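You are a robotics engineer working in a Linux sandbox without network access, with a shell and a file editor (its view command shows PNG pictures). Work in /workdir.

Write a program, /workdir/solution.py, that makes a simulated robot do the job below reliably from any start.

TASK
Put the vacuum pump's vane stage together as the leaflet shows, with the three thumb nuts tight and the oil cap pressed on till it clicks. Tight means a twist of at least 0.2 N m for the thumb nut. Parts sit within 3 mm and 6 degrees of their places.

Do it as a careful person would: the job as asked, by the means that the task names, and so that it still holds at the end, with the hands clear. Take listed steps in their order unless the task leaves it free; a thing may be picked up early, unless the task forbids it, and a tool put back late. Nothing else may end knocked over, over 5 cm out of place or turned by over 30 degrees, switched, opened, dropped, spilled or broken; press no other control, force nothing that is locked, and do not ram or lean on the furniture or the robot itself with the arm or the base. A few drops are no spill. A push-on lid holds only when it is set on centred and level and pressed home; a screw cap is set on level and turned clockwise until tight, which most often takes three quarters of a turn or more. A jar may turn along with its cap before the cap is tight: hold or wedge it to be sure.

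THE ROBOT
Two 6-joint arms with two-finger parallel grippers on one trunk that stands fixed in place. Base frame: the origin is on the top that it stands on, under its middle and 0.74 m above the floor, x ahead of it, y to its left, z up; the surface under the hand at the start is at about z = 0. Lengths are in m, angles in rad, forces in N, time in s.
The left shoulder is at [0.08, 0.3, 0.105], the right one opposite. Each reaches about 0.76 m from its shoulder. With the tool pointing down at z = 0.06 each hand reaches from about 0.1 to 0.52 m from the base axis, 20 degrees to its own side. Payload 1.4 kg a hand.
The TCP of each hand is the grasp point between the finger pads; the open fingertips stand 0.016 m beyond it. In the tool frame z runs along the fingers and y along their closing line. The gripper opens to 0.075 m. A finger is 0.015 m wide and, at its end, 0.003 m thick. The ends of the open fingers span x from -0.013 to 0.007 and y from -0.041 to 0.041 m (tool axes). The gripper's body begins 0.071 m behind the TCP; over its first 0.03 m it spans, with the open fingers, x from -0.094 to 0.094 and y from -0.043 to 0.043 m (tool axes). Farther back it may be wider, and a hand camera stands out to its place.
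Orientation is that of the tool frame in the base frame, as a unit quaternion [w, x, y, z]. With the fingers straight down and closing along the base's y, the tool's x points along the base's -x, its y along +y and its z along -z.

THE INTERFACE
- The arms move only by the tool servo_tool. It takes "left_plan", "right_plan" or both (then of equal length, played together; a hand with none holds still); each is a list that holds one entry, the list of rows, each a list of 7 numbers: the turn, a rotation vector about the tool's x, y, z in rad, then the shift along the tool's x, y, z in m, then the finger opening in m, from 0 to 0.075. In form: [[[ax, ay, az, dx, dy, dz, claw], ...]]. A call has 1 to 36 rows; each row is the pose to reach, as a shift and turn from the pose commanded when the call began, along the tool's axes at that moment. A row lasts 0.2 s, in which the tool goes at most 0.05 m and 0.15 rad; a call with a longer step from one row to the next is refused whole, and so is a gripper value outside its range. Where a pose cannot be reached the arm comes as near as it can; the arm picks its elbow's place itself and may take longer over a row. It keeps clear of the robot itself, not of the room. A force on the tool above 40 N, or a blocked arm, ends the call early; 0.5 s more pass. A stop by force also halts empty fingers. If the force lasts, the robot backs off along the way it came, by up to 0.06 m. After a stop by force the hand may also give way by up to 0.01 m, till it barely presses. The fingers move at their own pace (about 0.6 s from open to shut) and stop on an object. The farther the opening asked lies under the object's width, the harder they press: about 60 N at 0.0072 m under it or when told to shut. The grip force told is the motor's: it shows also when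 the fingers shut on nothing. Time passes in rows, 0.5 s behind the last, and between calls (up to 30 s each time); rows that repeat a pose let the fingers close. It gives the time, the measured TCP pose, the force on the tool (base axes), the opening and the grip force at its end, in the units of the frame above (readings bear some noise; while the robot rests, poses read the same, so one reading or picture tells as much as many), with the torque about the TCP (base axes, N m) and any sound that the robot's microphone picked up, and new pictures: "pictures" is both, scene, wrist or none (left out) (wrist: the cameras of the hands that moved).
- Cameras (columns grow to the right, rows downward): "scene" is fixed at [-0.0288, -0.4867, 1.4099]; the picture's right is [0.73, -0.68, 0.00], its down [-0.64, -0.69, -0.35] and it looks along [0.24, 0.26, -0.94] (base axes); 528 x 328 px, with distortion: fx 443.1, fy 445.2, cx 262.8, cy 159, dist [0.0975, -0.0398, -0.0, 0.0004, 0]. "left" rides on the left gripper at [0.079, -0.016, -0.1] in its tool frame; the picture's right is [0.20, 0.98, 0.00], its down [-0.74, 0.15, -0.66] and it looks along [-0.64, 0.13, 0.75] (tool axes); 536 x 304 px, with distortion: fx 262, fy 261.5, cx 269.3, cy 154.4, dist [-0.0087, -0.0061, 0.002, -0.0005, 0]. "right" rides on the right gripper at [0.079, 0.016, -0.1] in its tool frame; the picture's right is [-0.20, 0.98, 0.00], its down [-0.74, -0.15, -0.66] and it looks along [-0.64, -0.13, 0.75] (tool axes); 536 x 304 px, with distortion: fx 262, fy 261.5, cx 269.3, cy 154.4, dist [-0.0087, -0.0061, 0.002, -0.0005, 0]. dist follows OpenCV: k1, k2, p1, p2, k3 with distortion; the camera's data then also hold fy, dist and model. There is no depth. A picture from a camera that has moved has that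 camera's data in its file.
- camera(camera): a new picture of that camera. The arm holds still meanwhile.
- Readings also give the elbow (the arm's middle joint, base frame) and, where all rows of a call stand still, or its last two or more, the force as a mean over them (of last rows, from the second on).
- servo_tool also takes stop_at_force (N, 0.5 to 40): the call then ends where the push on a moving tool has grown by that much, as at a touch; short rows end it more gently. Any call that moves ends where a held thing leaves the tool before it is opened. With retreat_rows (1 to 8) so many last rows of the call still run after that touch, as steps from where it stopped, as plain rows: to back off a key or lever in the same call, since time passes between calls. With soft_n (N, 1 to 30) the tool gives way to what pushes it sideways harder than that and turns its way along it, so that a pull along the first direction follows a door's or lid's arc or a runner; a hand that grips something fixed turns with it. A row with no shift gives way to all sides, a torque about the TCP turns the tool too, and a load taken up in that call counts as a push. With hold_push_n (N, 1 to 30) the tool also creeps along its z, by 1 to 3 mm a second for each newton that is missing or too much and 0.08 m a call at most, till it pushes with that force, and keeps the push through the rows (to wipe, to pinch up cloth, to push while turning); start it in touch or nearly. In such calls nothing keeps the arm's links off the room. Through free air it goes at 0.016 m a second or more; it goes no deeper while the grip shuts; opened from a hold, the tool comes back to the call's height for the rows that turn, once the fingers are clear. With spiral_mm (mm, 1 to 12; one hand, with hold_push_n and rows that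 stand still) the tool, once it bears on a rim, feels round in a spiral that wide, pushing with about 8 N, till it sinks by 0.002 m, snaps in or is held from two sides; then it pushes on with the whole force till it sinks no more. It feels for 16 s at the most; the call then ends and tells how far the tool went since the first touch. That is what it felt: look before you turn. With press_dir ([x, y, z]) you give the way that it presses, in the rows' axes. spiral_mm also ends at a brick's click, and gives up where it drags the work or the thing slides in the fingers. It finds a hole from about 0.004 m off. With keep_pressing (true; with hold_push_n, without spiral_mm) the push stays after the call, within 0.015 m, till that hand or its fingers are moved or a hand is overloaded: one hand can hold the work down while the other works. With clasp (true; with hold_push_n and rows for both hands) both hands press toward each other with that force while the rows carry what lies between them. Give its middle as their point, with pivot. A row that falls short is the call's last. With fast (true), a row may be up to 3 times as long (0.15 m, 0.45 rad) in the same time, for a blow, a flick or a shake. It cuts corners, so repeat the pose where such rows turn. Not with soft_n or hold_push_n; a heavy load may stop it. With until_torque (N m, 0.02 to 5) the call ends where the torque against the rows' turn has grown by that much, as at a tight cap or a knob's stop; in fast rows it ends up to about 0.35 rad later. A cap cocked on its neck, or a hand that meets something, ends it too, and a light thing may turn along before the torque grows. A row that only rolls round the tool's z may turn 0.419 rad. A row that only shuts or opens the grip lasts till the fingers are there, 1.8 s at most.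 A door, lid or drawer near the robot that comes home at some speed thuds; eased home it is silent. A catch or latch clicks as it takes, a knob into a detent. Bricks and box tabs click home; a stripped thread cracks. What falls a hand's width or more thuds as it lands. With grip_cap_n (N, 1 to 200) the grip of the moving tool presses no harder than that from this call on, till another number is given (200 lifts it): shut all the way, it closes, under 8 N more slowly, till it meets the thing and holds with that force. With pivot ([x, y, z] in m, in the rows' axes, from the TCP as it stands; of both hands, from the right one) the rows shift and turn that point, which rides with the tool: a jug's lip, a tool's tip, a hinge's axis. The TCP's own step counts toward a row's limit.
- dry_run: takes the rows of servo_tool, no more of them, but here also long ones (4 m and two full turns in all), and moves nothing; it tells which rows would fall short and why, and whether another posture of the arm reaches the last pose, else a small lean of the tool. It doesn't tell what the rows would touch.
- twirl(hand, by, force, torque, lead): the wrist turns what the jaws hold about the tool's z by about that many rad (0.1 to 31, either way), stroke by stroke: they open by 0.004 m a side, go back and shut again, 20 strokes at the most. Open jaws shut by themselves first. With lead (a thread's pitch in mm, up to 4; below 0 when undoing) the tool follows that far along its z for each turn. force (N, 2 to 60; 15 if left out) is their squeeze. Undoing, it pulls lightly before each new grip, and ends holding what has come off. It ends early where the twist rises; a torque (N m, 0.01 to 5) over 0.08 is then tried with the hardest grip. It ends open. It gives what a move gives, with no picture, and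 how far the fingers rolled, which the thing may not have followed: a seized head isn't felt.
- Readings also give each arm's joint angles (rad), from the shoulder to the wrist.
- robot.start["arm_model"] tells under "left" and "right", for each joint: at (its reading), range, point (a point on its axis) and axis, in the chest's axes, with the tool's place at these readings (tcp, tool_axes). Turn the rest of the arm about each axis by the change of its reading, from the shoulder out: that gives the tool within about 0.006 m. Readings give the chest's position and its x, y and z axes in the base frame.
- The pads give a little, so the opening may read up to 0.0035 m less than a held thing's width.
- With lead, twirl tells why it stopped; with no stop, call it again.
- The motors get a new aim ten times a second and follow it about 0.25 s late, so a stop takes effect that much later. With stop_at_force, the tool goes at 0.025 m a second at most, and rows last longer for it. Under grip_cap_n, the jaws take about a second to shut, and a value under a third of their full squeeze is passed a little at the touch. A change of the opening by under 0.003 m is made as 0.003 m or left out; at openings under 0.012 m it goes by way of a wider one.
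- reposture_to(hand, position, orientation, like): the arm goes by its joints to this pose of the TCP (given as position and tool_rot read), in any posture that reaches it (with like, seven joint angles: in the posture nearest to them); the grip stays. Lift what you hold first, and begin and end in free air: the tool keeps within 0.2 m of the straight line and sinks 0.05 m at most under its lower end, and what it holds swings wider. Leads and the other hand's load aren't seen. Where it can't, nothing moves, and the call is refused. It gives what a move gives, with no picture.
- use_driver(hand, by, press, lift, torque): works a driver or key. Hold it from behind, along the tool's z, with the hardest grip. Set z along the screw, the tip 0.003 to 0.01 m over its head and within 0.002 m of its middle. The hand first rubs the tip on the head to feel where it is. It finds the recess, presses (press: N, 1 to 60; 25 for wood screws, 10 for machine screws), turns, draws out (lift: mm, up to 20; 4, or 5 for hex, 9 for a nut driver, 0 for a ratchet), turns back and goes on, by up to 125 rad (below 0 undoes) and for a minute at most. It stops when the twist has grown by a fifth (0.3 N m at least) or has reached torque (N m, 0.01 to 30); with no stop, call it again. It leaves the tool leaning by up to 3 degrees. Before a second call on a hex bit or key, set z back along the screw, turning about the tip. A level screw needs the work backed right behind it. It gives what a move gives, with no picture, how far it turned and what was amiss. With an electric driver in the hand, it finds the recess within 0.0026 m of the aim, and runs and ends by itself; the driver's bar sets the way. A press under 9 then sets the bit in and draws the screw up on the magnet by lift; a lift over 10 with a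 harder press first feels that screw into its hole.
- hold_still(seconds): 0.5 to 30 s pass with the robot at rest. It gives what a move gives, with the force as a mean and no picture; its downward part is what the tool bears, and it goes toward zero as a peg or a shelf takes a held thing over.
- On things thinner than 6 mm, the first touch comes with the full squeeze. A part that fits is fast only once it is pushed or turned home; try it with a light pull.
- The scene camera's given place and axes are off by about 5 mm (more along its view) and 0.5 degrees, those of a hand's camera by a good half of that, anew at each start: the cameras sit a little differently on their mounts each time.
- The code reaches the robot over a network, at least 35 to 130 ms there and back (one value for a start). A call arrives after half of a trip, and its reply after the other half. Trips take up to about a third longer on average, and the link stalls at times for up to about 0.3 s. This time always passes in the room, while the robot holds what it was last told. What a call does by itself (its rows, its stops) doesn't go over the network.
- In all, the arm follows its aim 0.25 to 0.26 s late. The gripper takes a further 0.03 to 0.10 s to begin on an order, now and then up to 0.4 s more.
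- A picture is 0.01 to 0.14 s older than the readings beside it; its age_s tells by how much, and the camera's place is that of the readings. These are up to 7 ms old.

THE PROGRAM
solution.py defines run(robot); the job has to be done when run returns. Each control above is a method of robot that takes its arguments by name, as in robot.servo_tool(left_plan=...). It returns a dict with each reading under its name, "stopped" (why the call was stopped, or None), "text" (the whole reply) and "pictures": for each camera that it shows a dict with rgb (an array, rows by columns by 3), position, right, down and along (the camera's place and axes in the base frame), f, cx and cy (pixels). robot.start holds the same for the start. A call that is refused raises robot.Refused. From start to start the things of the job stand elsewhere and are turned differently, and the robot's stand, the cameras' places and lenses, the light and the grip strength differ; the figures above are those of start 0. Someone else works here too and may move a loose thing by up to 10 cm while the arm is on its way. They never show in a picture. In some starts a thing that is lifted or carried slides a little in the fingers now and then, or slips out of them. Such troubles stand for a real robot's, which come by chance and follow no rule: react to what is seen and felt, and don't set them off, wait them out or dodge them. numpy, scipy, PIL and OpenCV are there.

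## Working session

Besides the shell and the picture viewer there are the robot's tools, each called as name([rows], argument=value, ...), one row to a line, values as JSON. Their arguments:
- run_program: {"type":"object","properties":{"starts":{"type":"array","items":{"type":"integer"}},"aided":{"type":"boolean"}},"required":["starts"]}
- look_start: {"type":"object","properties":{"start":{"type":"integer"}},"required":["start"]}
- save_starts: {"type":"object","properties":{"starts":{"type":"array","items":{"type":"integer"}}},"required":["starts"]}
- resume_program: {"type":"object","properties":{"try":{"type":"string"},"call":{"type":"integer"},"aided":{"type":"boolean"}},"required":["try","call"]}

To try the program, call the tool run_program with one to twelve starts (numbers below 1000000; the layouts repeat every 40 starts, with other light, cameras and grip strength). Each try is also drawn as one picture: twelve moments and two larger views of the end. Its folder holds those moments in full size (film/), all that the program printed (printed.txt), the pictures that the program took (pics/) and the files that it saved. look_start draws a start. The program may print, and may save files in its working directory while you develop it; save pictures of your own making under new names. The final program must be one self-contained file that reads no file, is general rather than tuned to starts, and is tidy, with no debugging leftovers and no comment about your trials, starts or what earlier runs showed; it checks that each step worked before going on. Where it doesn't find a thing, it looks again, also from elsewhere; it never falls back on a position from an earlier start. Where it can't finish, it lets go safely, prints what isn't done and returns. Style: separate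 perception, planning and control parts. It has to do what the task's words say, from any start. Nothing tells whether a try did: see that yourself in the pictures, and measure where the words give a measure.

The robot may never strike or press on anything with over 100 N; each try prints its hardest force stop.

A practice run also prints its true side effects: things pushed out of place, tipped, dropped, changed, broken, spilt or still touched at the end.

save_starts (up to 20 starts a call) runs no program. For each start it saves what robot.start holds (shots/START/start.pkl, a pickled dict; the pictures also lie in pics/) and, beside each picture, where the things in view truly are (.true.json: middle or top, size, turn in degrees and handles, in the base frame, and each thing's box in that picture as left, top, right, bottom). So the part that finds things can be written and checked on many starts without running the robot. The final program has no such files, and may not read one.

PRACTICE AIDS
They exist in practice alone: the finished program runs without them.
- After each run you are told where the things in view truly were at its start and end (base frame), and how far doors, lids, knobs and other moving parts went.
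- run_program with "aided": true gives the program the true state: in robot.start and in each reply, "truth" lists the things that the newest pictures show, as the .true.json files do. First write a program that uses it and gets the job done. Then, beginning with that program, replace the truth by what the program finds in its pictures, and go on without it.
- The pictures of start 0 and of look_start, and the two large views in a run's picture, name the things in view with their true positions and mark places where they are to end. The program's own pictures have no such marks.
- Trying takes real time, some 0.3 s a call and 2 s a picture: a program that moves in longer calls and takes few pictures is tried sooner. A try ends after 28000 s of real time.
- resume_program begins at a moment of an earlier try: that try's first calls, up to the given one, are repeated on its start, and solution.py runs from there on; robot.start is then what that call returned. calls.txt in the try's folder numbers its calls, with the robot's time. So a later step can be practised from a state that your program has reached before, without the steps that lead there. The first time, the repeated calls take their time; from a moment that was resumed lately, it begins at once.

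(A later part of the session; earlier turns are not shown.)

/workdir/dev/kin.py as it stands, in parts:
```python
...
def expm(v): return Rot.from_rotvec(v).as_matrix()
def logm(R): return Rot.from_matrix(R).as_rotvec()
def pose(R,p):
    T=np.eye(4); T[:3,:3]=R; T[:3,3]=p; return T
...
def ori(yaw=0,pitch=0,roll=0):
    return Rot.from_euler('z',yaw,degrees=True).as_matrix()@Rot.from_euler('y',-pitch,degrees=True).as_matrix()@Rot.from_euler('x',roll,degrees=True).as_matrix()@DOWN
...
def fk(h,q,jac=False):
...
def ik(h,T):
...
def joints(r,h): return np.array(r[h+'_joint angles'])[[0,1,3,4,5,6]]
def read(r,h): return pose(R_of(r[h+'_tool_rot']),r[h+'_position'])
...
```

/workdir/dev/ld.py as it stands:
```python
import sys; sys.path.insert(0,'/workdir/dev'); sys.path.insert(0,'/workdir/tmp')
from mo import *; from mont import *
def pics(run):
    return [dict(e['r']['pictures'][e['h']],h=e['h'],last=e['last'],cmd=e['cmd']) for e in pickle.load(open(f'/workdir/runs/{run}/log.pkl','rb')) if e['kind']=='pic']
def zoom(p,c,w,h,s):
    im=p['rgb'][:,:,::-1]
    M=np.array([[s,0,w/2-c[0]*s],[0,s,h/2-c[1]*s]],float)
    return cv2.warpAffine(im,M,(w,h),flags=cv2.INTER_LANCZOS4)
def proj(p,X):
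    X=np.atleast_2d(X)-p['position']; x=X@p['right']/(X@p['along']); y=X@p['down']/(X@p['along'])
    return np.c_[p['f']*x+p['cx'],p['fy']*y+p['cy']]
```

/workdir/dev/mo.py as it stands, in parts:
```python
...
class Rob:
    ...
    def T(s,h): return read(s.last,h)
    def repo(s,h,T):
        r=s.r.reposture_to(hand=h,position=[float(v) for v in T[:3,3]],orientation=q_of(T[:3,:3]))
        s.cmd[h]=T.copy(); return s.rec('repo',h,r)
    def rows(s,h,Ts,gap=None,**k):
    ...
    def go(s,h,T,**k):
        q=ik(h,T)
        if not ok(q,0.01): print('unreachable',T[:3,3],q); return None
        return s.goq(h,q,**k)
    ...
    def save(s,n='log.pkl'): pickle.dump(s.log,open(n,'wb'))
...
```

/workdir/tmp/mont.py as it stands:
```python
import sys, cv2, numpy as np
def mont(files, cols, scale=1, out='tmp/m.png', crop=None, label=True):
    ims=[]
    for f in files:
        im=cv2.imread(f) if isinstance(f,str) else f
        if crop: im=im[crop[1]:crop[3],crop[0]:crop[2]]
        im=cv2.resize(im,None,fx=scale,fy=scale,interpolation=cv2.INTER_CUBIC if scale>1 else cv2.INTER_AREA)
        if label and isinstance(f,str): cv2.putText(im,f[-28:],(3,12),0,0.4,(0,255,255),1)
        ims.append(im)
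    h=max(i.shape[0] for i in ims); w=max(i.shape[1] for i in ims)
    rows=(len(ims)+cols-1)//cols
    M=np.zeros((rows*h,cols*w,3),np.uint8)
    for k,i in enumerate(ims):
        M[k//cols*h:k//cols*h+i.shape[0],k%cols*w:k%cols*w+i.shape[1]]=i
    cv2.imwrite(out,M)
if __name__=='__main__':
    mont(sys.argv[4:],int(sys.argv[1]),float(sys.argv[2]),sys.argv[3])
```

View /workdir/start0/pics/000_scene.png

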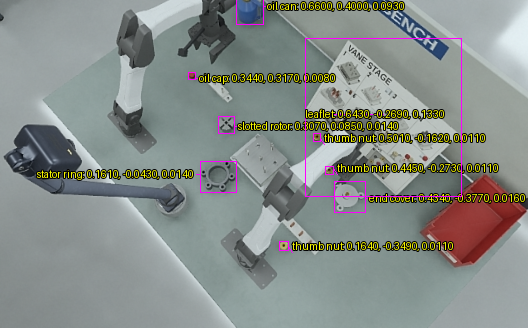

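```bash
cd /workdir; cat shots/0/pics/000_scene.true.json | head -c 3500; echo; ls shots/0 shots/0/pics; cat tmp/fing2.py; cat tmp/gb3.py
```

```text
{"time_s": 0.0, "things": [{"name": "dowel pin", "centre": [0.38, 0.232, 0.021], "size": [0.008, 0.008, 0.034], "yaw": -90.0, "tilt": 0, "foot_top_z": [0.004, 0.038]}, {"name": "dowel pin", "centre": [0.38, 0.188, 0.021], "size": [0.008, 0.008, 0.034], "yaw": -90.0, "tilt": 0, "foot_top_z": [0.004, 0.038]}, {"name": "slotted rotor", "centre": [0.307, 0.085, 0.014], "size": [0.052, 0.052, 0.028], "yaw": -87.0, "tilt": 0, "foot_top_z": [0.0, 0.028], "box": [218, 116, 234, 133]}, {"name": "stator ring", "centre": [0.161, -0.043, 0.014], "size": [0.102, 0.095, 0.028], "yaw": 159.0, "tilt": 0, "foot_top_z": [0.0, 0.028], "box": [200, 161, 236, 192]}, {"name": "end cover", "centre": [0.434, -0.377, 0.016], "size": [0.103, 0.096, 0.031], "yaw": -132.0, "tilt": 0, "foot_top_z": [0.0, 0.031], "box": [334, 181, 365, 212]}, {"name": "thumb nut", "centre": [0.445, -0.273, 0.011], "size": [0.026, 0.026, 0.022], "yaw": 52.0, "tilt": 0, "foot_top_z": [0.0, 0.022], "box": [325, 166, 333, 174]}, {"name": "thumb nut", "centre": [0.501, -0.162, 0.011], "size": [0.026, 0.026, 0.022], "yaw": -115.0, "tilt": 0, "foot_top_z": [0.0, 0.022], "box": [313, 133, 320, 141]}, {"name": "thumb nut", "centre": [0.164, -0.349, 0.011], "size": [0.026, 0.026, 0.022], "yaw": 84.0, "tilt": 0, "foot_top_z": [0.0, 0.022], "box": [279, 241, 288, 250]}, {"name": "oil cap", "centre": [0.344, 0.317, 0.008], "size": [0.022, 0.022, 0.016], "yaw": 164.0, "tilt": 0, "foot_top_z": [0.0, 0.016], "box": [188, 72, 195, 79]}, {"name": "leaflet", "centre": [0.643, -0.269, 0.133], "size": [0.42, 0.193, 0.265], "yaw": -90.0, "tilt": 0, "foot_top_z": [0.0, 0.265], "box": [305, 38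, 461, 196]}, {"name": "oil can", "centre": [0.66, 0.4, 0.093], "size": [0.186, 0.078, 0.186], "yaw": -75.0, "tilt": 0, "foot_top_z": [0.0, 0.186], "handles": [[0.684, 0.312, 0.06]], "box": [236, -12, 263, 24]}]}
shots/0:
pics
start.pkl

shots/0/pics:
000_left.json
000_left.png
000_left.true.json
000_right.json
000_right.png
000_right.true.json
000_scene.json
000_scene.png
000_scene.true.json
import sys; sys.path.insert(0,'dev')
from ld import *; from edge import *
P=pics('007_start2')
G=dict(xa=5.4,za=15.8,ta=2.8,xk=5.6,yk=7.5,zk=-11.6,xs=5.6,ys=22.9,zs=-48.5,xd=-9,zd=15.5,xm=-22,ym=0,xe=-38,ye=2.5)
def build(g,gap,side):
    g=type('G',(),g); s=Shape()
    for sg in(-1,1):
        f=lambda x,y,z:(x,sg*(y+gap/2),z)
        A,B,K,S,U,D,E=f(g.xa,0,g.za),f(g.xa,g.ta,g.za),f(g.xk,g.yk,g.zk),f(g.xs,g.ys,g.zs),f(g.xm,g.ym,-12),f(g.xd,0,g.zd),f(g.xe,g.ye,-40)
        for a,b in((B,K),(K,S),(A,B)): s.seg(a,b)
        if sg*side+gap/2>8 or (sg*side<0 and gap>10):
            pass
        if gap/2-sg*side>4 and gap>12:
            s.seg(A,D); s.seg(D,U); s.seg(U,E)
    return s
groups=[]
for h,idx in(('right',range(0,7)),('left',range(7,14))):
    groups.append([h,inv(cam_mount(h)),[(Pic(P[i]),P[i]['last'][h+'_finger_gap']*1000) for i in idx]])
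for st in range(40):
    d=pickle.load(open(f'shots/{st}/start.pkl','rb'))
    for h in('left','right'): groups.append([h,inv(cam_mount(h)),[(Pic(d['pictures'][h]),d[h+'_finger_gap']*1000)]])
def side(h): return 16.4 if h=='right' else -16.4
for g in groups:
    pic,gap=g[2][0]; best=None; sh=build(G,gap,side(g[0])); cn=sh.counts(.002)
    L=cv2.GaussianBlur(np.hypot(cv2.Sobel(pic.ch[...,0],-1,1,0),cv2.Sobel(pic.ch[...,0],-1,0,1)),(0,0),1.5)
    Pp=sh.sample(np.zeros(3),cn)[0]
    for d in np.mgrid[-6:7:1.,-6:7:1.,-6:7:2.].reshape(3,-1).T*1e-3:
        uv=np.round(pic.proj(tf(g[1],Pp)+d)).astype(int); sc=np.sqrt(L[np.clip(uv[:,1],0,303),uv[:,0]]).sum()
        if best is None or sc>best[0]: best=(sc,d)
    g[1]=bump(g[1],np.r_[0,0,0,best[1]])
free=list(G); nf=len(free); G0=dict(G)
for R in (5,4,3,3,2,2,1.5,1.5,1.5):
    n=nf+6*len(groups); H=np.zeros((n,n)); b=np.zeros(n); res=[]
    for gi,(h,C,L) in enumerate(groups):
        ii=np.r_[:nf,nf+6*gi:nf+6*gi+6]
        for pic,gap in L:
            sh=build(G,gap,side(h)); cn=sh.counts(.001); uv,nr,vis,I=edges(pic,sh,C,cn); Pp=sh.sample(0,cn)[0][vis]; uv,nr=uv[vis],nr[vis]
            off,st=pic.find(uv,nr,R)
            J=np.array([((pic.proj(tf(C,build({**G,k:G[k]+.01},gap,side(h)).sample(0,cn)[0][vis]))-uv)*nr).sum(1)/.01 for k in free]+[((pic.proj(tf(inv(inv(C)@bump(np.eye(4),e*1e-6)),Pp))-uv)*nr).sum(1)/1e-6 for e in np.eye(6)]).T
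            w=st/(st+6)/(1+(off/(.25*R))**2)/.5**2/3; H[np.ix_(ii,ii)]+=J.T@(J*w[:,None]); b[ii]+=J.T@(w*off); res.append(np.c_[off,st])
        E=inv(cam_mount(h))@inv(C); pw=np.r_[[.004]*3,[.002]*3]**-2.; H[ii[nf:],ii[nf:]]+=pw; b[ii[nf:]]-=pw*np.r_[logm(E[:3,:3]),E[:3,3]]
    H[:nf,:nf]+=np.eye(nf)/25; b[:nf]+=np.array([G0[k]-G[k] for k in free])/25
    d=np.linalg.solve(H,b)
    for k,nm in enumerate(free): G[nm]+=d[k]
    for gi,g in enumerate(groups): g[1]=inv(inv(g[1])@bump(np.eye(4),d[nf+6*gi:][:6]))
sd=np.sqrt(np.diag(np.linalg.inv(H))); r=np.concatenate(res)
print('inl',((abs(r[:,0])<.5)&(r[:,1]>0)).mean().round(2),' '.join(f'{k}={G[k]:.2f}({sd[i]:.2f})' for i,k in enumerate(free)))
E=np.array([np.r_[np.degrees(logm((e:=inv(cam_mount(h))@inv(C))[:3,:3])),e[:3,3]*1000] for h,C,_ in groups])
print(E[:2].round(2)); print(E[2::2].mean(0),E[2::2].std(0)); print(E[3::2].mean(0),E[3::2].std(0)); print(sd[nf+12:nf+18]*1000)
ims=[]
for gi,k in((0,0),(0,4),(1,3),(5,0)):
    h,C,L=groups[gi]; pic,gap=L[k]; sh=build(G,gap,side(h)); uv,nr,vis,I=edges(pic,sh,C,sh.counts(.002)); ims.append(draw(pic,[uv[vis]],(268,200),2.1,950,460))
mont(ims,2,1,'tmp/a.png')
import sys; sys.path.insert(0,'dev')
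from ld import *; from edge import *
P=pics('006_start2'); P7=pics('007_start2'); P=P+P7[14:]
def part(idx,G,build,xy,yaws,free,out,s,at=.015,Rs=(4,3,2,2,1.5,1.5),prior=(.03,.01)):
    views=[]
    for i in idx:
        pic=Pic(P[i]); crude_mask(pic,P[i]['h']); views.append([pic,coarse(pic,build(G),inv(pic.T)@pose(expm([0,0,np.radians(yaws)]),[*xy,0]),rolls=(-6,-3,0,3,6))])
    G=fitgeom(build,G,[],views,Rs=(4,3),prior=prior,step=.001)
    for i in range(2): G=fitgeom(build,G,free,views,Rs=Rs if i==0 else (2,1.5,1.5),gp=2,prior=prior,step=.001)
    show(views[:4],build(G),s,460,300,out,4,at=(0,0,at),step=.002)
    return G
def nut(g):
    g=type('G',(),g); s=Shape(); s.cyl(0,0,13,g.z1,22-g.c,top=False); s.circ(0,0,22,g.rt); s.circ(0,0,22,g.rh); s.cyl(0,0,g.rc,0,g.z1,top=False); return s
G=dict(z1=9,c=.8,rt=12.4,rh=4.2,rc=8.5); part(range(22,27),G,nut,(.283,-.17),0,['z1','rt','rh','rc'],'tmp/a1.png',4.5,at=.011)
def rotor(g):
    g=type('G',(),g); s=Shape(); s.cyl(0,0,26,0,28)
    for k in range(4):
        c,sn=np.cos(k*np.pi/2),np.sin(k*np.pi/2); f=lambda x,y,z=28:(c*x-sn*y,sn*x+c*y,z); e=np.sqrt(26**2-g.w**2)
        s.seg(f(g.a,-g.a),f(g.a,g.a)); s.seg(f(g.r0,-g.w),f(g.r0,g.w))
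        for y in(-g.w,g.w): s.seg(f(g.r0,y),f(e,y))
    return s
G=dict(a=5,r0=8.5,w=3.2); part(range(54,len(P)),G,rotor,(.174,.453),-105,list(G),'tmp/a2.png',3)
def prack(g):
    g=type('G',(),g); s=Shape(); s.box(-g.w,g.w,-g.l,g.l,g.ft,g.h,bot=False); s.box(-g.fw,g.fw,-g.fl,g.fl,0,g.ft,bot=False,vert=False)
    for y in(-22,22): s.cyl(0,y,g.r,g.h,38,bot=False); s.circ(0,y,g.h,g.rh)
    return s
G=dict(w=13,l=37,h=15,ft=3,fw=12,fl=57,r=4,rh=5); part(range(39,44),G,prack,(.38,.31),0,list(G),'tmp/a3.png',2.2)
def vrack(g):
    g=type('G',(),g); s=Shape(); s.box(-g.w,g.w,-g.l,g.l,g.ft,g.h,bot=False); s.box(-g.fw,g.fw,-g.fl,g.fl,0,g.ft,bot=False,vert=False)
    for y in(-57,-19,19,57): s.box(-g.a,g.a,y-g.b,y+g.b,g.h,31,bot=False)
    return s
G=dict(w=15,l=74,h=15,ft=3,fw=14,fl=94,a=8,b=3); part([18,20,19,17,21],G,vrack,(.23,-.24),0,list(G),'tmp/a4.png',1.8)
mont([f'tmp/a{i}.png' for i in(1,2,3,4)],1,1,'tmp/a.png',label=False)
```

```bash
cd /workdir; cat > solution.py <<'EOF'
import sys,time; sys.path.insert(0,'/workdir/dev')
from mo import *
def qfine(r,h):
    q=joints(r,h); T,J,_,_=fk(h,q,True); M=read(r,h)
    e=np.r_[M[:3,3]-T[:3,3],logm(M[:3,:3]@T[:3,:3].T)]; W=np.r_[[1e-4]*3,[8e-4]*3]**-2.
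    return q+np.linalg.solve(J.T@(W[:,None]*J)+np.eye(6)/7e-4**2,J.T@(W*e))
def run(robot):
    R=Rob(robot); rng=np.random.default_rng(1); h='right'
    R.repo(h,pose(ori(0),[.27,-.1,.15]))
    R.go(h,pose(ori(30,15),[.33,-.13,.16]),hold=2)
    d=np.array([.009,.024,.019,.024,.02,.018]); c=np.array([0,-.005,-.003,0,0,0]); s=np.array([1,1,1,1,1,1.])
    q0=qfine(R.last,h); out=[]
    for v in range(7):
        for i in range(9):
            t=q0+rng.uniform(-.003,.003,6)
            if v<5:
                back,n,hold,cen=[(.008,2,1,1),(.015,2,1,1),(.015,5,1,1),(.015,2,1,0),(.03,3,0,1)][v]
                qs=[t+c-s*.0]+[t+c-s*(d+back)]*3+[t+c+s*(d-back*(1-k/n)) for k in range(n+1)]+[t+c+s*d]*hold+[t+c]*cen
            elif v==5:
                qs=[t+c+np.array([1,1,-1,1,1,1])*d*a*(-1)**k for k,a in enumerate(np.linspace(1.7,.5,13))]+[t+c]
            else:
                qs=[t+c+np.array([1,1,-1,1,1,1])*d*a*(-1)**k for k,a in enumerate(np.linspace(1.4,.7,8)) for _ in(0,1)]+[t+c]
            try: R.rows(h,[fk(h,q) for q in qs],**(dict(fast=True) if v>=5 else {}))
            except robot.Refused as e: print(v,e); break
            out.append(np.r_[v,qfine(R.last,h)-t,R.last['time_s']])
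        o=np.array([x for x in out if x[0]==v])[1:]
        if len(o): print(v,'mean',(o[:,1:7].mean(0)*1e3).round(1),'sd',(o[:,1:7].std(0)*1e3).round(1),'dt',np.diff(o[:,7]).mean().round(1))
    np.save('out.npy',out); R.save()
EOF
ls runs/008_start5/pics
```

```text
000_left.json
000_left.png
000_right.json
000_right.png
000_scene.json
000_scene.png
003_left.json
003_left.png
006_left.json
006_left.png
```

run_program(starts=[5], aided=true)

```text
start 5: the program ran to its end; ended at 160 s after 57 calls; force stops 0; side effects: none; picture: runs/009_start5/film.png
truly, at the start (base frame, m): dowel pin middle [0.38, 0.332, 0.021], turned -90.0 degrees; dowel pin middle [0.38, 0.288, 0.021], turned -90.0 degrees; slotted rotor middle [0.212, 0.296, 0.014], turned 171.0 degrees; stator ring middle [0.155, 0.139, 0.014], turned 162.0 degrees; vane middle [0.23, -0.183, 0.018], turned 0.0 degrees; vane middle [0.23, -0.221, 0.018], turned 0.0 degrees; vane middle [0.23, -0.259, 0.018], turned 0.0 degrees; vane middle [0.23, -0.297, 0.018], turned 0.0 degrees; end cover middle [0.341, -0.316, 0.016], turned -120.0 degrees; thumb nut middle [0.133, -0.01, 0.011], turned -99.0 degrees; thumb nut middle [0.041, -0.169, 0.011], turned 110.0 degrees; thumb nut middle [0.42, -0.059, 0.011], turned 78.0 degrees; oil cap middle [0.169, -0.131, 0.008], turned 30.0 degrees; leaflet middle [0.636, -0.101, 0.133], turned -88.0 degrees; oil can middle [0.66, 0.5, 0.093], turned -75.0 degrees; parts bin middle [0.62, -0.58, 0.063], turned -92.0 degrees
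truly, at the end (base frame, m): dowel pin middle [0.38, 0.332, 0.021], turned -90.0 degrees; dowel pin middle [0.38, 0.288, 0.021], turned -90.0 degrees; slotted rotor middle [0.212, 0.296, 0.014], turned 171.0 degrees; stator ring middle [0.155, 0.139, 0.014], turned 162.0 degrees; vane middle [0.23, -0.183, 0.018], turned 0.0 degrees; vane middle [0.23, -0.221, 0.018], turned 0.0 degrees; vane middle [0.23, -0.259, 0.018], turned 0.0 degrees; vane middle [0.23, -0.297, 0.018], turned 0.0 degrees; end cover middle [0.341, -0.316, 0.016], turned -120.0 degrees; thumb nut middle [0.133, -0.01, 0.011], turned -99.0 degrees; thumb nut middle [0.041, -0.169, 0.011], turned 110.0 degrees; thumb nut middle [0.42, -0.059, 0.011], turned 78.0 degrees; oil cap middle [0.169, -0.131, 0.008], turned 30.0 degrees; leaflet middle [0.636, -0.101, 0.133], turned -88.0 degrees; oil can middle [0.66, 0.5, 0.093], turned -75.0 degrees
0 mean [ 0.7 -3.   4.8 -1.5 -1.6  3.9] sd [2.1 3.2 6.  3.4 1.2 2.7] dt 2.4
1 mean [ 0.6 -0.   0.2 -0.2 -1.4  2.9] sd [1.  1.9 3.4 2.4 1.2 1.6] dt 2.4
2 mean [-0.8 -0.8  1.4 -0.8 -1.4  1.4] sd [1.7 3.8 4.7 2.1 1.2 0.7] dt 3.0
3 mean [1.9 1.8 0.3 1.1 2.1 4.1] sd [2.1 4.4 6.8 3.1 2.2 2.1] dt 2.2
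4 row 2 steps farther than a row can; nothing moved
5 mean [ 1.   6.  -6.1  6.5  1.6  1.1] sd [1.8 1.9 2.  1.5 1.4 1.4] dt 3.4
6 mean [ 0.4 -0.4  0.8 -0.4  1.2 -0.9] sd [1.7 1.9 3.4 2.7 1.1 2.6] dt 4.0
```

```bash
cd /workdir; cat > tmp/t.py <<'EOF'
import sys; sys.path.insert(0,'dev')
from mo import *
o=np.load('runs/009_start5/out.npy'); L=pickle.load(open('runs/009_start5/log.pkl','rb'))
L=L[2:]
q0=None
np.set_printoptions(precision=1)
for e,x in zip(L,o):
    c=ik('right',e['cmd']['right'])-np.array([0,-.005,-.003,0,0,0])
    if x[0]==3: c=c-np.array([.009,.024,.019,.024,.02,.018])
    if q0 is None: q0=c
    print(int(x[0]),(c-q0)*1e3,(c-q0+x[1:7])*1e3,round(x[7],2))
print(L[3]['r']['text'])
EOF
python tmp/t.py
```

```text
0 [0. 0. 0. 0. 0. 0.] [-1.6  2.1  1.1 -2.1 -0.7  2.7] 5.7
0 [ 1.9 -3.2  2.4 -5.5  2.7  0.7] [ 4.3 -3.3  4.8 -9.9 -0.8  6.5] 8.1
0 [-1.1 -1.   1.  -3.  -1.1 -0.1] [  2.  -11.7  15.2 -11.2  -0.8   6.5] 10.5
0 [-1.9 -4.1  3.6 -4.   1.   3.3] [-0.7 -7.4 11.7 -4.6  0.7  8.9] 12.9
0 [ 2.7 -1.4  2.4 -4.  -0.9  3.3] [ 2.6 -4.4  9.6 -4.1 -2.5  7.5] 15.3
0 [ 0.  -5.   2.9 -1.   1.8  3. ] [-1.4 -8.8 13.4 -4.4 -1.5  5.1] 17.6
0 [-2.8 -2.5  1.9 -5.3  2.   2.6] [-0.7 -4.3 -1.3 -3.2  1.   7.6] 20.0
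0 [ 0.5 -4.1  4.2 -2.6  1.2  2. ] [-3.1 -4.7  0.4 -0.8 -1.1 -0.4] 22.4
0 [-2.2 -0.8  3.2 -1.  -0.7  2.3] [ 0.1 -1.6  6.3  0.  -2.1  6.8] 24.8
1 [-1.9 -5.2  4.3 -0.5  3.4  0.3] [-1.  -6.2  5.  -2.8  2.4  2.8] 27.2
1 [-1.4 -5.7  3.  -1.4  3.1 -0.8] [-2.6 -6.2  4.1 -3.3 -0.1  1.3] 29.6
1 [-1.8 -1.9  4.   0.1 -1.   0.4] [-0.6 -3.7  6.4 -2.3 -0.9  2.4] 32.0
1 [ 2.3 -3.2  2.7 -5.5  2.2  3. ] [  2.4  -5.6   9.6 -10.6   2.4   4.6] 34.4
1 [ 1.9 -0.4  3.1 -4.2  2.7 -1.3] [ 3.1  0.6  0.9 -2.3  1.4 -0.6] 36.8
1 [ 1.9 -5.3  4.1 -4.7  0.4 -0.6] [ 4.2 -4.3  0.3 -3.3 -0.3  4.4] 39.2
1 [ 1.1 -4.6  1.5 -5.7 -0.3 -0. ] [ 1.3 -2.3 -1.8 -4.1 -1.4  5.3] 41.6
1 [-2.4 -1.9  1.4 -1.3  2.1  0. ] [-2.1 -4.2  4.   0.7 -1.1  2.6] 44.0
1 [ 2.1 -1.9  4.  -3.6  1.4 -1.4] [ 2.5  0.6  2.  -2.7 -0.6  2.8] 46.4
2 [ 2.9 -4.2  0.7 -5.3 -0.3  2. ] [ 2.7 -8.5  5.8 -6.2 -0.8  4.7] 49.4
2 [ 1.1 -4.9  1.4 -3.2  2.1  0.2] [ 1.3 -5.7 -0.8 -1.6  0.9  2. ] 52.4
2 [ 0.4 -0.7  3.5 -3.5  0.8 -0.3] [-0.4 -6.2  7.5 -2.9 -1.6  0.6] 55.4
2 [-2.4 -4.5  0.8 -3.8  0.   0.9] [-5.  -6.4 -1.6 -2.5 -2.2  2.1] 58.3
2 [ 2.8 -1.1  3.9 -1.1  1.7  3. ] [ 1.  -2.4 11.7 -1.5 -1.6  3.1] 61.3
2 [ 1.1 -2.7 -0.4 -2.8 -0.6 -1.7] [ 0.9 -6.8  5.3 -5.8 -0.6  0.8] 64.3
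2 [-0.  -1.   0.9 -1.1  1.3 -1.6] [ 0.5 -3.   7.4 -5.9  1.8  0.7] 67.5
2 [ 2.7 -3.3  0.9 -0.6 -1.1  1.9] [-1.1  4.5 -3.7 -2.2 -2.6  3.1] 70.5
2 [-1.9 -3.3  0.5 -0.6  0.5  3.3] [ 0.1 -1.6 -2.8 -1.  -0.5  4.5] 73.5
3 [ 0.7 -1.5  2.3 -3.8  0.5  3.1] [ 3.   0.9  5.6 -5.9 -0.4  7.6] 75.7
3 [-1.9  0.2  3.7 -3.5  2.  -0.3] [-2.7  0.8  6.3  0.1  1.6 -1.3] 77.9
3 [-0.8 -2.7 -0.8 -2.7  4.  -0.8] [ 2.4 -1.4 -0.4 -0.6  6.1  4.4] 80.1
3 [ 1.4 -3.   0.4 -0.3 -1.8 -0.7] [ 4.6 -8.3 14.8 -5.   0.6  4. ] 82.3
3 [ 2.9 -4.1  4.2 -2.1  3.   1.2] [ 3.  -1.6  4.5 -3.2  1.8  6.9] 84.5
3 [-0.9 -1.1 -0.7 -3.   0.4  0.3] [-0.8  6.3 -8.8  2.2  2.1  4.1] 86.7
3 [-2.3 -4.4  2.5 -3.4  2.9  1.1] [ 1.1 -6.2  5.6 -4.7  8.1  6.6] 88.9
3 [ 2.1 -1.3  2.7 -4.   2.8 -1. ] [ 7.7 -0.9  0.9 -2.9  8.2  4.7] 91.1
3 [-2.6  0.1  2.4 -1.   1.3  1.1] [-2.   9.3 -6.2  2.7  2.4  4.5] 93.2
5 [-2.1 -2.6 -0.  -1.4 -0.2 -1.7] [-3.7  5.4 -5.5  9.1  0.8  2. ] 96.7
5 [-2.8 -4.7  0.3 -2.5  0.8  3.2] [-2.1  3.5 -5.7  6.3  2.   2.7] 100.1
5 [ 2.7 -0.9  3.2 -0.6  3.8 -2.4] [ 3.8  4.3 -6.1  6.3  3.6 -0.4] 103.5
5 [-2.4 -3.5 -0.3 -2.1 -0.3 -1. ] [ 0.7  3.9 -6.4  5.8  2.3 -0.7] 106.9
5 [-1.3 -5.1  3.6 -1.8  1.8 -2.3] [ 0.2 -1.1  1.3  2.4  2.7  0.5] 110.3
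5 [-0.5 -1.6  0.1 -3.4 -1.8 -2. ] [-0.2  0.6 -4.8  3.8  2.3  0.3] 113.7
5 [-1.8 -3.2  1.9 -0.4  0.  -2.4] [ 1.6  3.2 -6.   6.4  2.7  0.2] 117.1
5 [ 1.9 -5.3 -0.3  0.1  2.6 -0.5] [-0.8  2.8 -5.8  4.9  2.5 -1.3] 120.5
5 [-2.3 -3.4  1.2 -0.4  0.6 -2. ] [-1.4  2.7 -6.   4.9  2.7 -1.6] 123.9
6 [ 2.5 -2.  -0.2 -5.   0.9 -2. ] [ 3.  -0.7 -5.9 -0.6  2.2  0.2] 127.9
6 [ 0.7 -2.  -0.7 -0.8  2.8  3. ] [ 1.9 -2.6 -4.5  4.7  6.1  6.2] 131.9
6 [ 1.  -1.5  0.1 -5.5 -1.5  3.2] [ 1.3 -6.3  7.9 -9.6 -1.5  3.3] 135.9
6 [ 0.8 -0.   1.2 -1.2 -1.5 -1.5] [ 0.9 -1.1  2.9 -1.5 -0.4 -1.5] 139.9
6 [-1.4 -2.4  2.5 -2.7  0.7  0.9] [-2.  -2.1  2.6 -2.4  0.7 -3.1] 143.9
6 [ 2.7 -3.   4.2 -5.4  0.4  0.8] [ 0.2 -3.1  7.7 -7.3  0.8 -4.1] 147.9
6 [ 0.7 -4.2  1.5 -0.   2.   1. ] [ 4.1 -2.4 -1.4 -2.6  4.2  2.2] 151.9
6 [-2.7 -5.4  0.4 -4.9  4.  -2.5] [-1.  -5.8  1.2 -4.7  6.2 -3. ] 155.9
6 [-0.9 -5.4  3.  -5.4 -1.5 -2.1] [-1.4 -3.9  2.7 -6.1 -0.8 -4.7] 159.9
time_s: 12.9
left_position: [0.3989, 0.2914, 0.1163]
left_tool_rot: [0.0, -0.002, 1.0, -0.011]
left_ft_force: [0.7, 1.2, -0.1]
left_ft_torque: [-0.01, 0.01, 0.02]
left_finger_gap: 0.0751
left_grip_force: 0.1
left_joint angles: [0.012, 0.433, 0.0, 1.33, 1.379, 1.55, 0.016]
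left_elbow: [0.191, 0.2981, 0.3449]
right_position: [0.3248, -0.127, 0.1556]
right_tool_rot: [0.105, -0.25, 0.962, 0.037]
right_ft_force: [-0.1, 0.1, -0.6]
right_ft_torque: [-0.01, -0.04, 0.03]
right_finger_gap: 0.0751
right_grip_force: 0.2
right_joint angles: [0.567, 0.134, 0.0, 1.545, 1.237, 1.566, 0.061]
right_elbow: [0.1073, -0.2701, 0.3669]
right joints allow a turn about the tool's z of: [2.094, -2.094]
chest position: [-0.0001, -0.0001, 0.1051]
chest axes: [[1.0, 0.0, 0.0], [0.0, 1.0, 0.0], [0.0, 0.0, 1.0]]
```

```bash
cd /workdir; cat > tmp/t.py <<'EOF'
import sys; sys.path.insert(0,'dev')
from mo import *
o=np.load('runs/009_start5/out.npy'); L=pickle.load(open('runs/009_start5/log.pkl','rb'))
L=L[2:]
np.set_printoptions(precision=2)
E=[]
for e,x in zip(L,o):
    c=ik('right',e['cmd']['right'])-np.array([0,-.005,-.003,0,0,0])
    if x[0]==3: c=c-np.array([.009,.024,.019,.024,.02,.018])
    T,J,_,_=fk('right',c,True); az=c[0]; Rz=expm([0,0,-az]); v=J@x[1:7]; E.append(np.r_[Rz@v[:3],Rz@v[3:]]*1e3)
    if x[0] in(0,1,2): print(int(x[0]),E[-1],np.array(e['r']['right_ft_force']))
E=np.array(E)
for v in (0,1,2,3,5,6): print(v,E[o[:,0]==v].mean(0),E[o[:,0]==v].std(0))
print(Rz@J[:3])
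print(np.corrcoef(o[o[:,0]<4,1:7].T))
o=np.load('runs/008_start5/out.npy')
for j in range(6):
    m=o[:,j]!=0; print(j,np.polyfit(o[m,6+j],o[m,12+j]*o[m,j],1))
m=slice(0,25); r=o[m,12:]-o[m,:6]*np.maximum(o[m,6:12],0); print(np.corrcoef(r.T)); print((r@J.T).std(0)*1e3)
EOF
python tmp/t.py
```

```text
0 [ 0.39 -0.26 -0.88  1.31  1.14 -4.08] [ 0.  -0.1 -0.3]
0 [ 0.59  1.57 -0.53  4.64 -2.08 -2.52] [-0.2  0.3 -0.1]
0 [-1.53  1.23 -0.43  1.21 -4.62 -3.46] [-0.1  0.1 -0.6]
0 [-1.71  0.65 -1.12  1.57  4.2  -4.28] [-0.1  0.1 -0.6]
0 [-1.66  0.42 -0.97  2.51  4.14 -3.81] [ 0.1 -0.7  0.7]
0 [-1.59  0.19 -1.59  3.7   3.45 -2.79] [-0.7 -0.4  0.3]
0 [ 0.06  1.07  1.34  2.11 -2.77 -2.54] [ 0.2 -0.5  0.4]
0 [ 0.31 -0.86  1.14  1.68 -2.53 -0.74] [-0.3 -0.5 -0.2]
0 [-0.94  1.13 -0.58  2.29  3.37 -1.86] [ 0.3 -0.3 -1. ]
1 [ 0.34  0.55  0.12  1.49 -2.44 -1.38] [0.3 0.5 0.2]
1 [ 0.22  0.25 -0.08  3.6  -1.43 -2.53] [-0.1 -0.2  0.5]
1 [-0.04  0.45 -0.07  0.36 -1.7  -0.79] [-0.5  1.   0.2]
1 [-0.34  0.05 -1.03  0.15 -0.53 -1.55] [ 0.1 -0.1 -1.1]
1 [0.04 0.65 0.26 1.42 0.72 0.91] [0.1 0.3 0.2]
1 [ 0.52  1.05  0.66  1.81 -1.31 -2.55] [-0.2 -0.9 -0.4]
1 [ 0.43  0.48  0.17  2.26  0.62 -4.66] [0.1 0.7 0.1]
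1 [-1.14  0.74 -0.    3.68  2.31 -1.47] [-1.  -0.7 -0.9]
1 [ 0.32  0.64 -0.21  2.86  1.44 -3.25] [ 0.2  0.  -0.6]
2 [-1.04  0.14 -0.07  1.08 -0.07 -2.65] [ 0.  -0.8 -1.1]
2 [ 0.03  0.35  0.8   1.57 -1.38 -1.3 ] [-0.3  0.3  0.5]
2 [-1.27  0.16  0.61  2.54 -0.95 -1.2 ] [-0.5 -0.2  0.5]
2 [ 0.12 -0.41  1.22  2.38 -3.12 -3.25] [-0.3  0.1  0.1]
2 [-1.62 -0.   -1.63  3.25  6.12 -1.18] [-1.1 -1.2 -1. ]
2 [-0.66  0.06 -0.24  0.6  -1.4  -2.64] [-0.2 -0.6  0.1]
2 [-0.28  0.18 -1.04  0.06 -0.34 -1.84] [-0.8  0.  -1. ]
2 [ 1.78 -0.9  -1.11  1.72  1.63 -4.63] [-0.2 -0.1  0. ]
2 [ 0.87  0.85  0.34  1.18 -1.9   1.03] [ 0.6 -0.5  0.4]
0 [-0.68  0.57 -0.4   2.34  0.48 -2.9 ] [0.94 0.74 0.94 1.09 3.28 1.08]
1 [ 0.04  0.54 -0.02  1.96 -0.26 -1.92] [0.49 0.27 0.43 1.2  1.51 1.49]
2 [-0.23  0.05 -0.12  1.6  -0.16 -1.96] [1.02 0.46 0.91 0.95 2.54 1.5 ]
3 [-0.21  0.51 -0.73 -0.74  3.24 -2.5 ] [1.02 0.48 0.71 2.05 2.25 1.47]
5 [-0.09  0.04 -0.34 -1.22  7.05 -1.  ] [0.52 0.53 0.66 1.26 3.18 2.13]
6 [-0.06 -0.1   0.04 -1.32 -0.05  0.72] [0.61 0.48 0.63 0.72 1.47 1.85]
[[-0.    0.05 -0.21 -0.24  0.    0.  ]
 [ 0.32 -0.    0.   -0.   -0.17  0.04]
 [ 0.   -0.3  -0.26 -0.01 -0.    0.  ]]
[[ 1.   -0.17  0.15 -0.12  0.62  0.72]
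 [-0.17  1.   -0.81  0.56  0.07 -0.06]
 [ 0.15 -0.81  1.   -0.73 -0.02  0.14]
 [-0.12  0.56 -0.73  1.    0.01 -0.2 ]
 [ 0.62  0.07 -0.02  0.01  1.    0.41]
 [ 0.72 -0.06  0.14 -0.2   0.41  1.  ]]
0 [0.69 0.  ]
1 [0.88 0.  ]
2 [0.44 0.  ]
3 [0.67 0.  ]
4 [0.65 0.  ]
5 [0.9 0. ]
[[ 1.   -0.01  0.15 -0.12  0.45  0.32]
 [-0.01  1.   -0.18  0.24 -0.03  0.1 ]
 [ 0.15 -0.18  1.   -0.45  0.08 -0.07]
 [-0.12  0.24 -0.45  1.   -0.11  0.13]
 [ 0.45 -0.03  0.08 -0.11  1.   -0.02]
 [ 0.32  0.1  -0.07  0.13 -0.02  1.  ]]
[0.72 0.61 1.21 2.72 4.   3.62]
```

```bash
cd /workdir; python tmp/mont.py 2 1.7 tmp/a.png runs/008_start5/pics/003_left.png runs/008_start5/pics/006_left.png; cat runs/008_start5/pics/003_left.json; python - <<'EOF'
import pickle
d=pickle.load(open('/workdir/shots/0/start.pkl','rb'))
print(d.keys()); print({k:v for k,v in d['pictures']['left'].items() if k!='rgb'}); print(d['arm_model']['left'])
EOF
```

```text
{"position": [0.2301, 0.2798, 0.2425], "right": [0.9305, 0.3485, -0.1125], "down": [0.194, -0.2086, 0.9586], "along": [0.3105, -0.9139, -0.2618], "f": 262.0, "cx": 269.3, "cy": 154.4, "fy": 261.5, "dist": [-0.0087, -0.0061, 0.002, -0.0005, 0], "model": "radial", "age_s": 0.07}dict_keys(['stopped', 'text', 'time_s', 'left_position', 'left_tool_rot', 'left_ft_force', 'left_ft_torque', 'left_finger_gap', 'left_grip_force', 'left_joint angles', 'left_elbow', 'right_position', 'right_tool_rot', 'right_ft_force', 'right_ft_torque', 'right_finger_gap', 'right_grip_force', 'right_joint angles', 'right_elbow', 'chest position', 'chest axes', 'pictures', 'arm_model'])
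{'position': array([0.3212, 0.2775, 0.2158]), 'right': array([-0.2063,  0.9783, -0.0178]), 'down': array([0.7343, 0.1669, 0.658 ]), 'along': array([ 0.6467,  0.1227, -0.7529]), 'f': 262.0, 'cx': 269.3, 'cy': 154.4, 'fy': 261.5, 'dist': array([-0.0087, -0.0061,  0.002 , -0.0005,  0.    ]), 'model': 'radial', 'age_s': 0.03}
{'at': [0.01204, 0.43302, 0.0, 1.33291, 1.36939, 1.55404, 0.01658], 'range': [[-2.58309, 3.01942], [-1.53589, 2.05949], [0.0, 0.0], [0.03491, 3.05433], [-1.53589, 1.53589], [0.03491, 3.10669], [-2.05949, 2.05949]], 'point': [[0.06, 0.3, -0.0409], [0.08, 0.2997, 0.0], [0.08, 0.2997, 0.0], [0.1908, 0.2984, 0.2397], [0.4427, 0.2953, 0.2511], [0.4827, 0.2949, 0.1773], [0.4434, 0.2948, 0.1418]], 'axis': [[0.0, 0.0, -1.0], [0.0121, 0.9999, 0.0], [0.0, 0.0, 0.0], [0.0121, 0.9999, 0.0], [0.0121, 0.9999, 0.0], [0.9999, -0.0121, 0.0063], [-0.0061, 0.0168, 0.9998]], 'slides': [False, False, False, False, False, False, False], 'tcp': [0.4002, 0.2924, 0.0105], 'tool_axes': [[-1.0, -0.0045, -0.006], [-0.0044, 0.9998, -0.0168], [0.0061, -0.0168, -0.9998]]}
```

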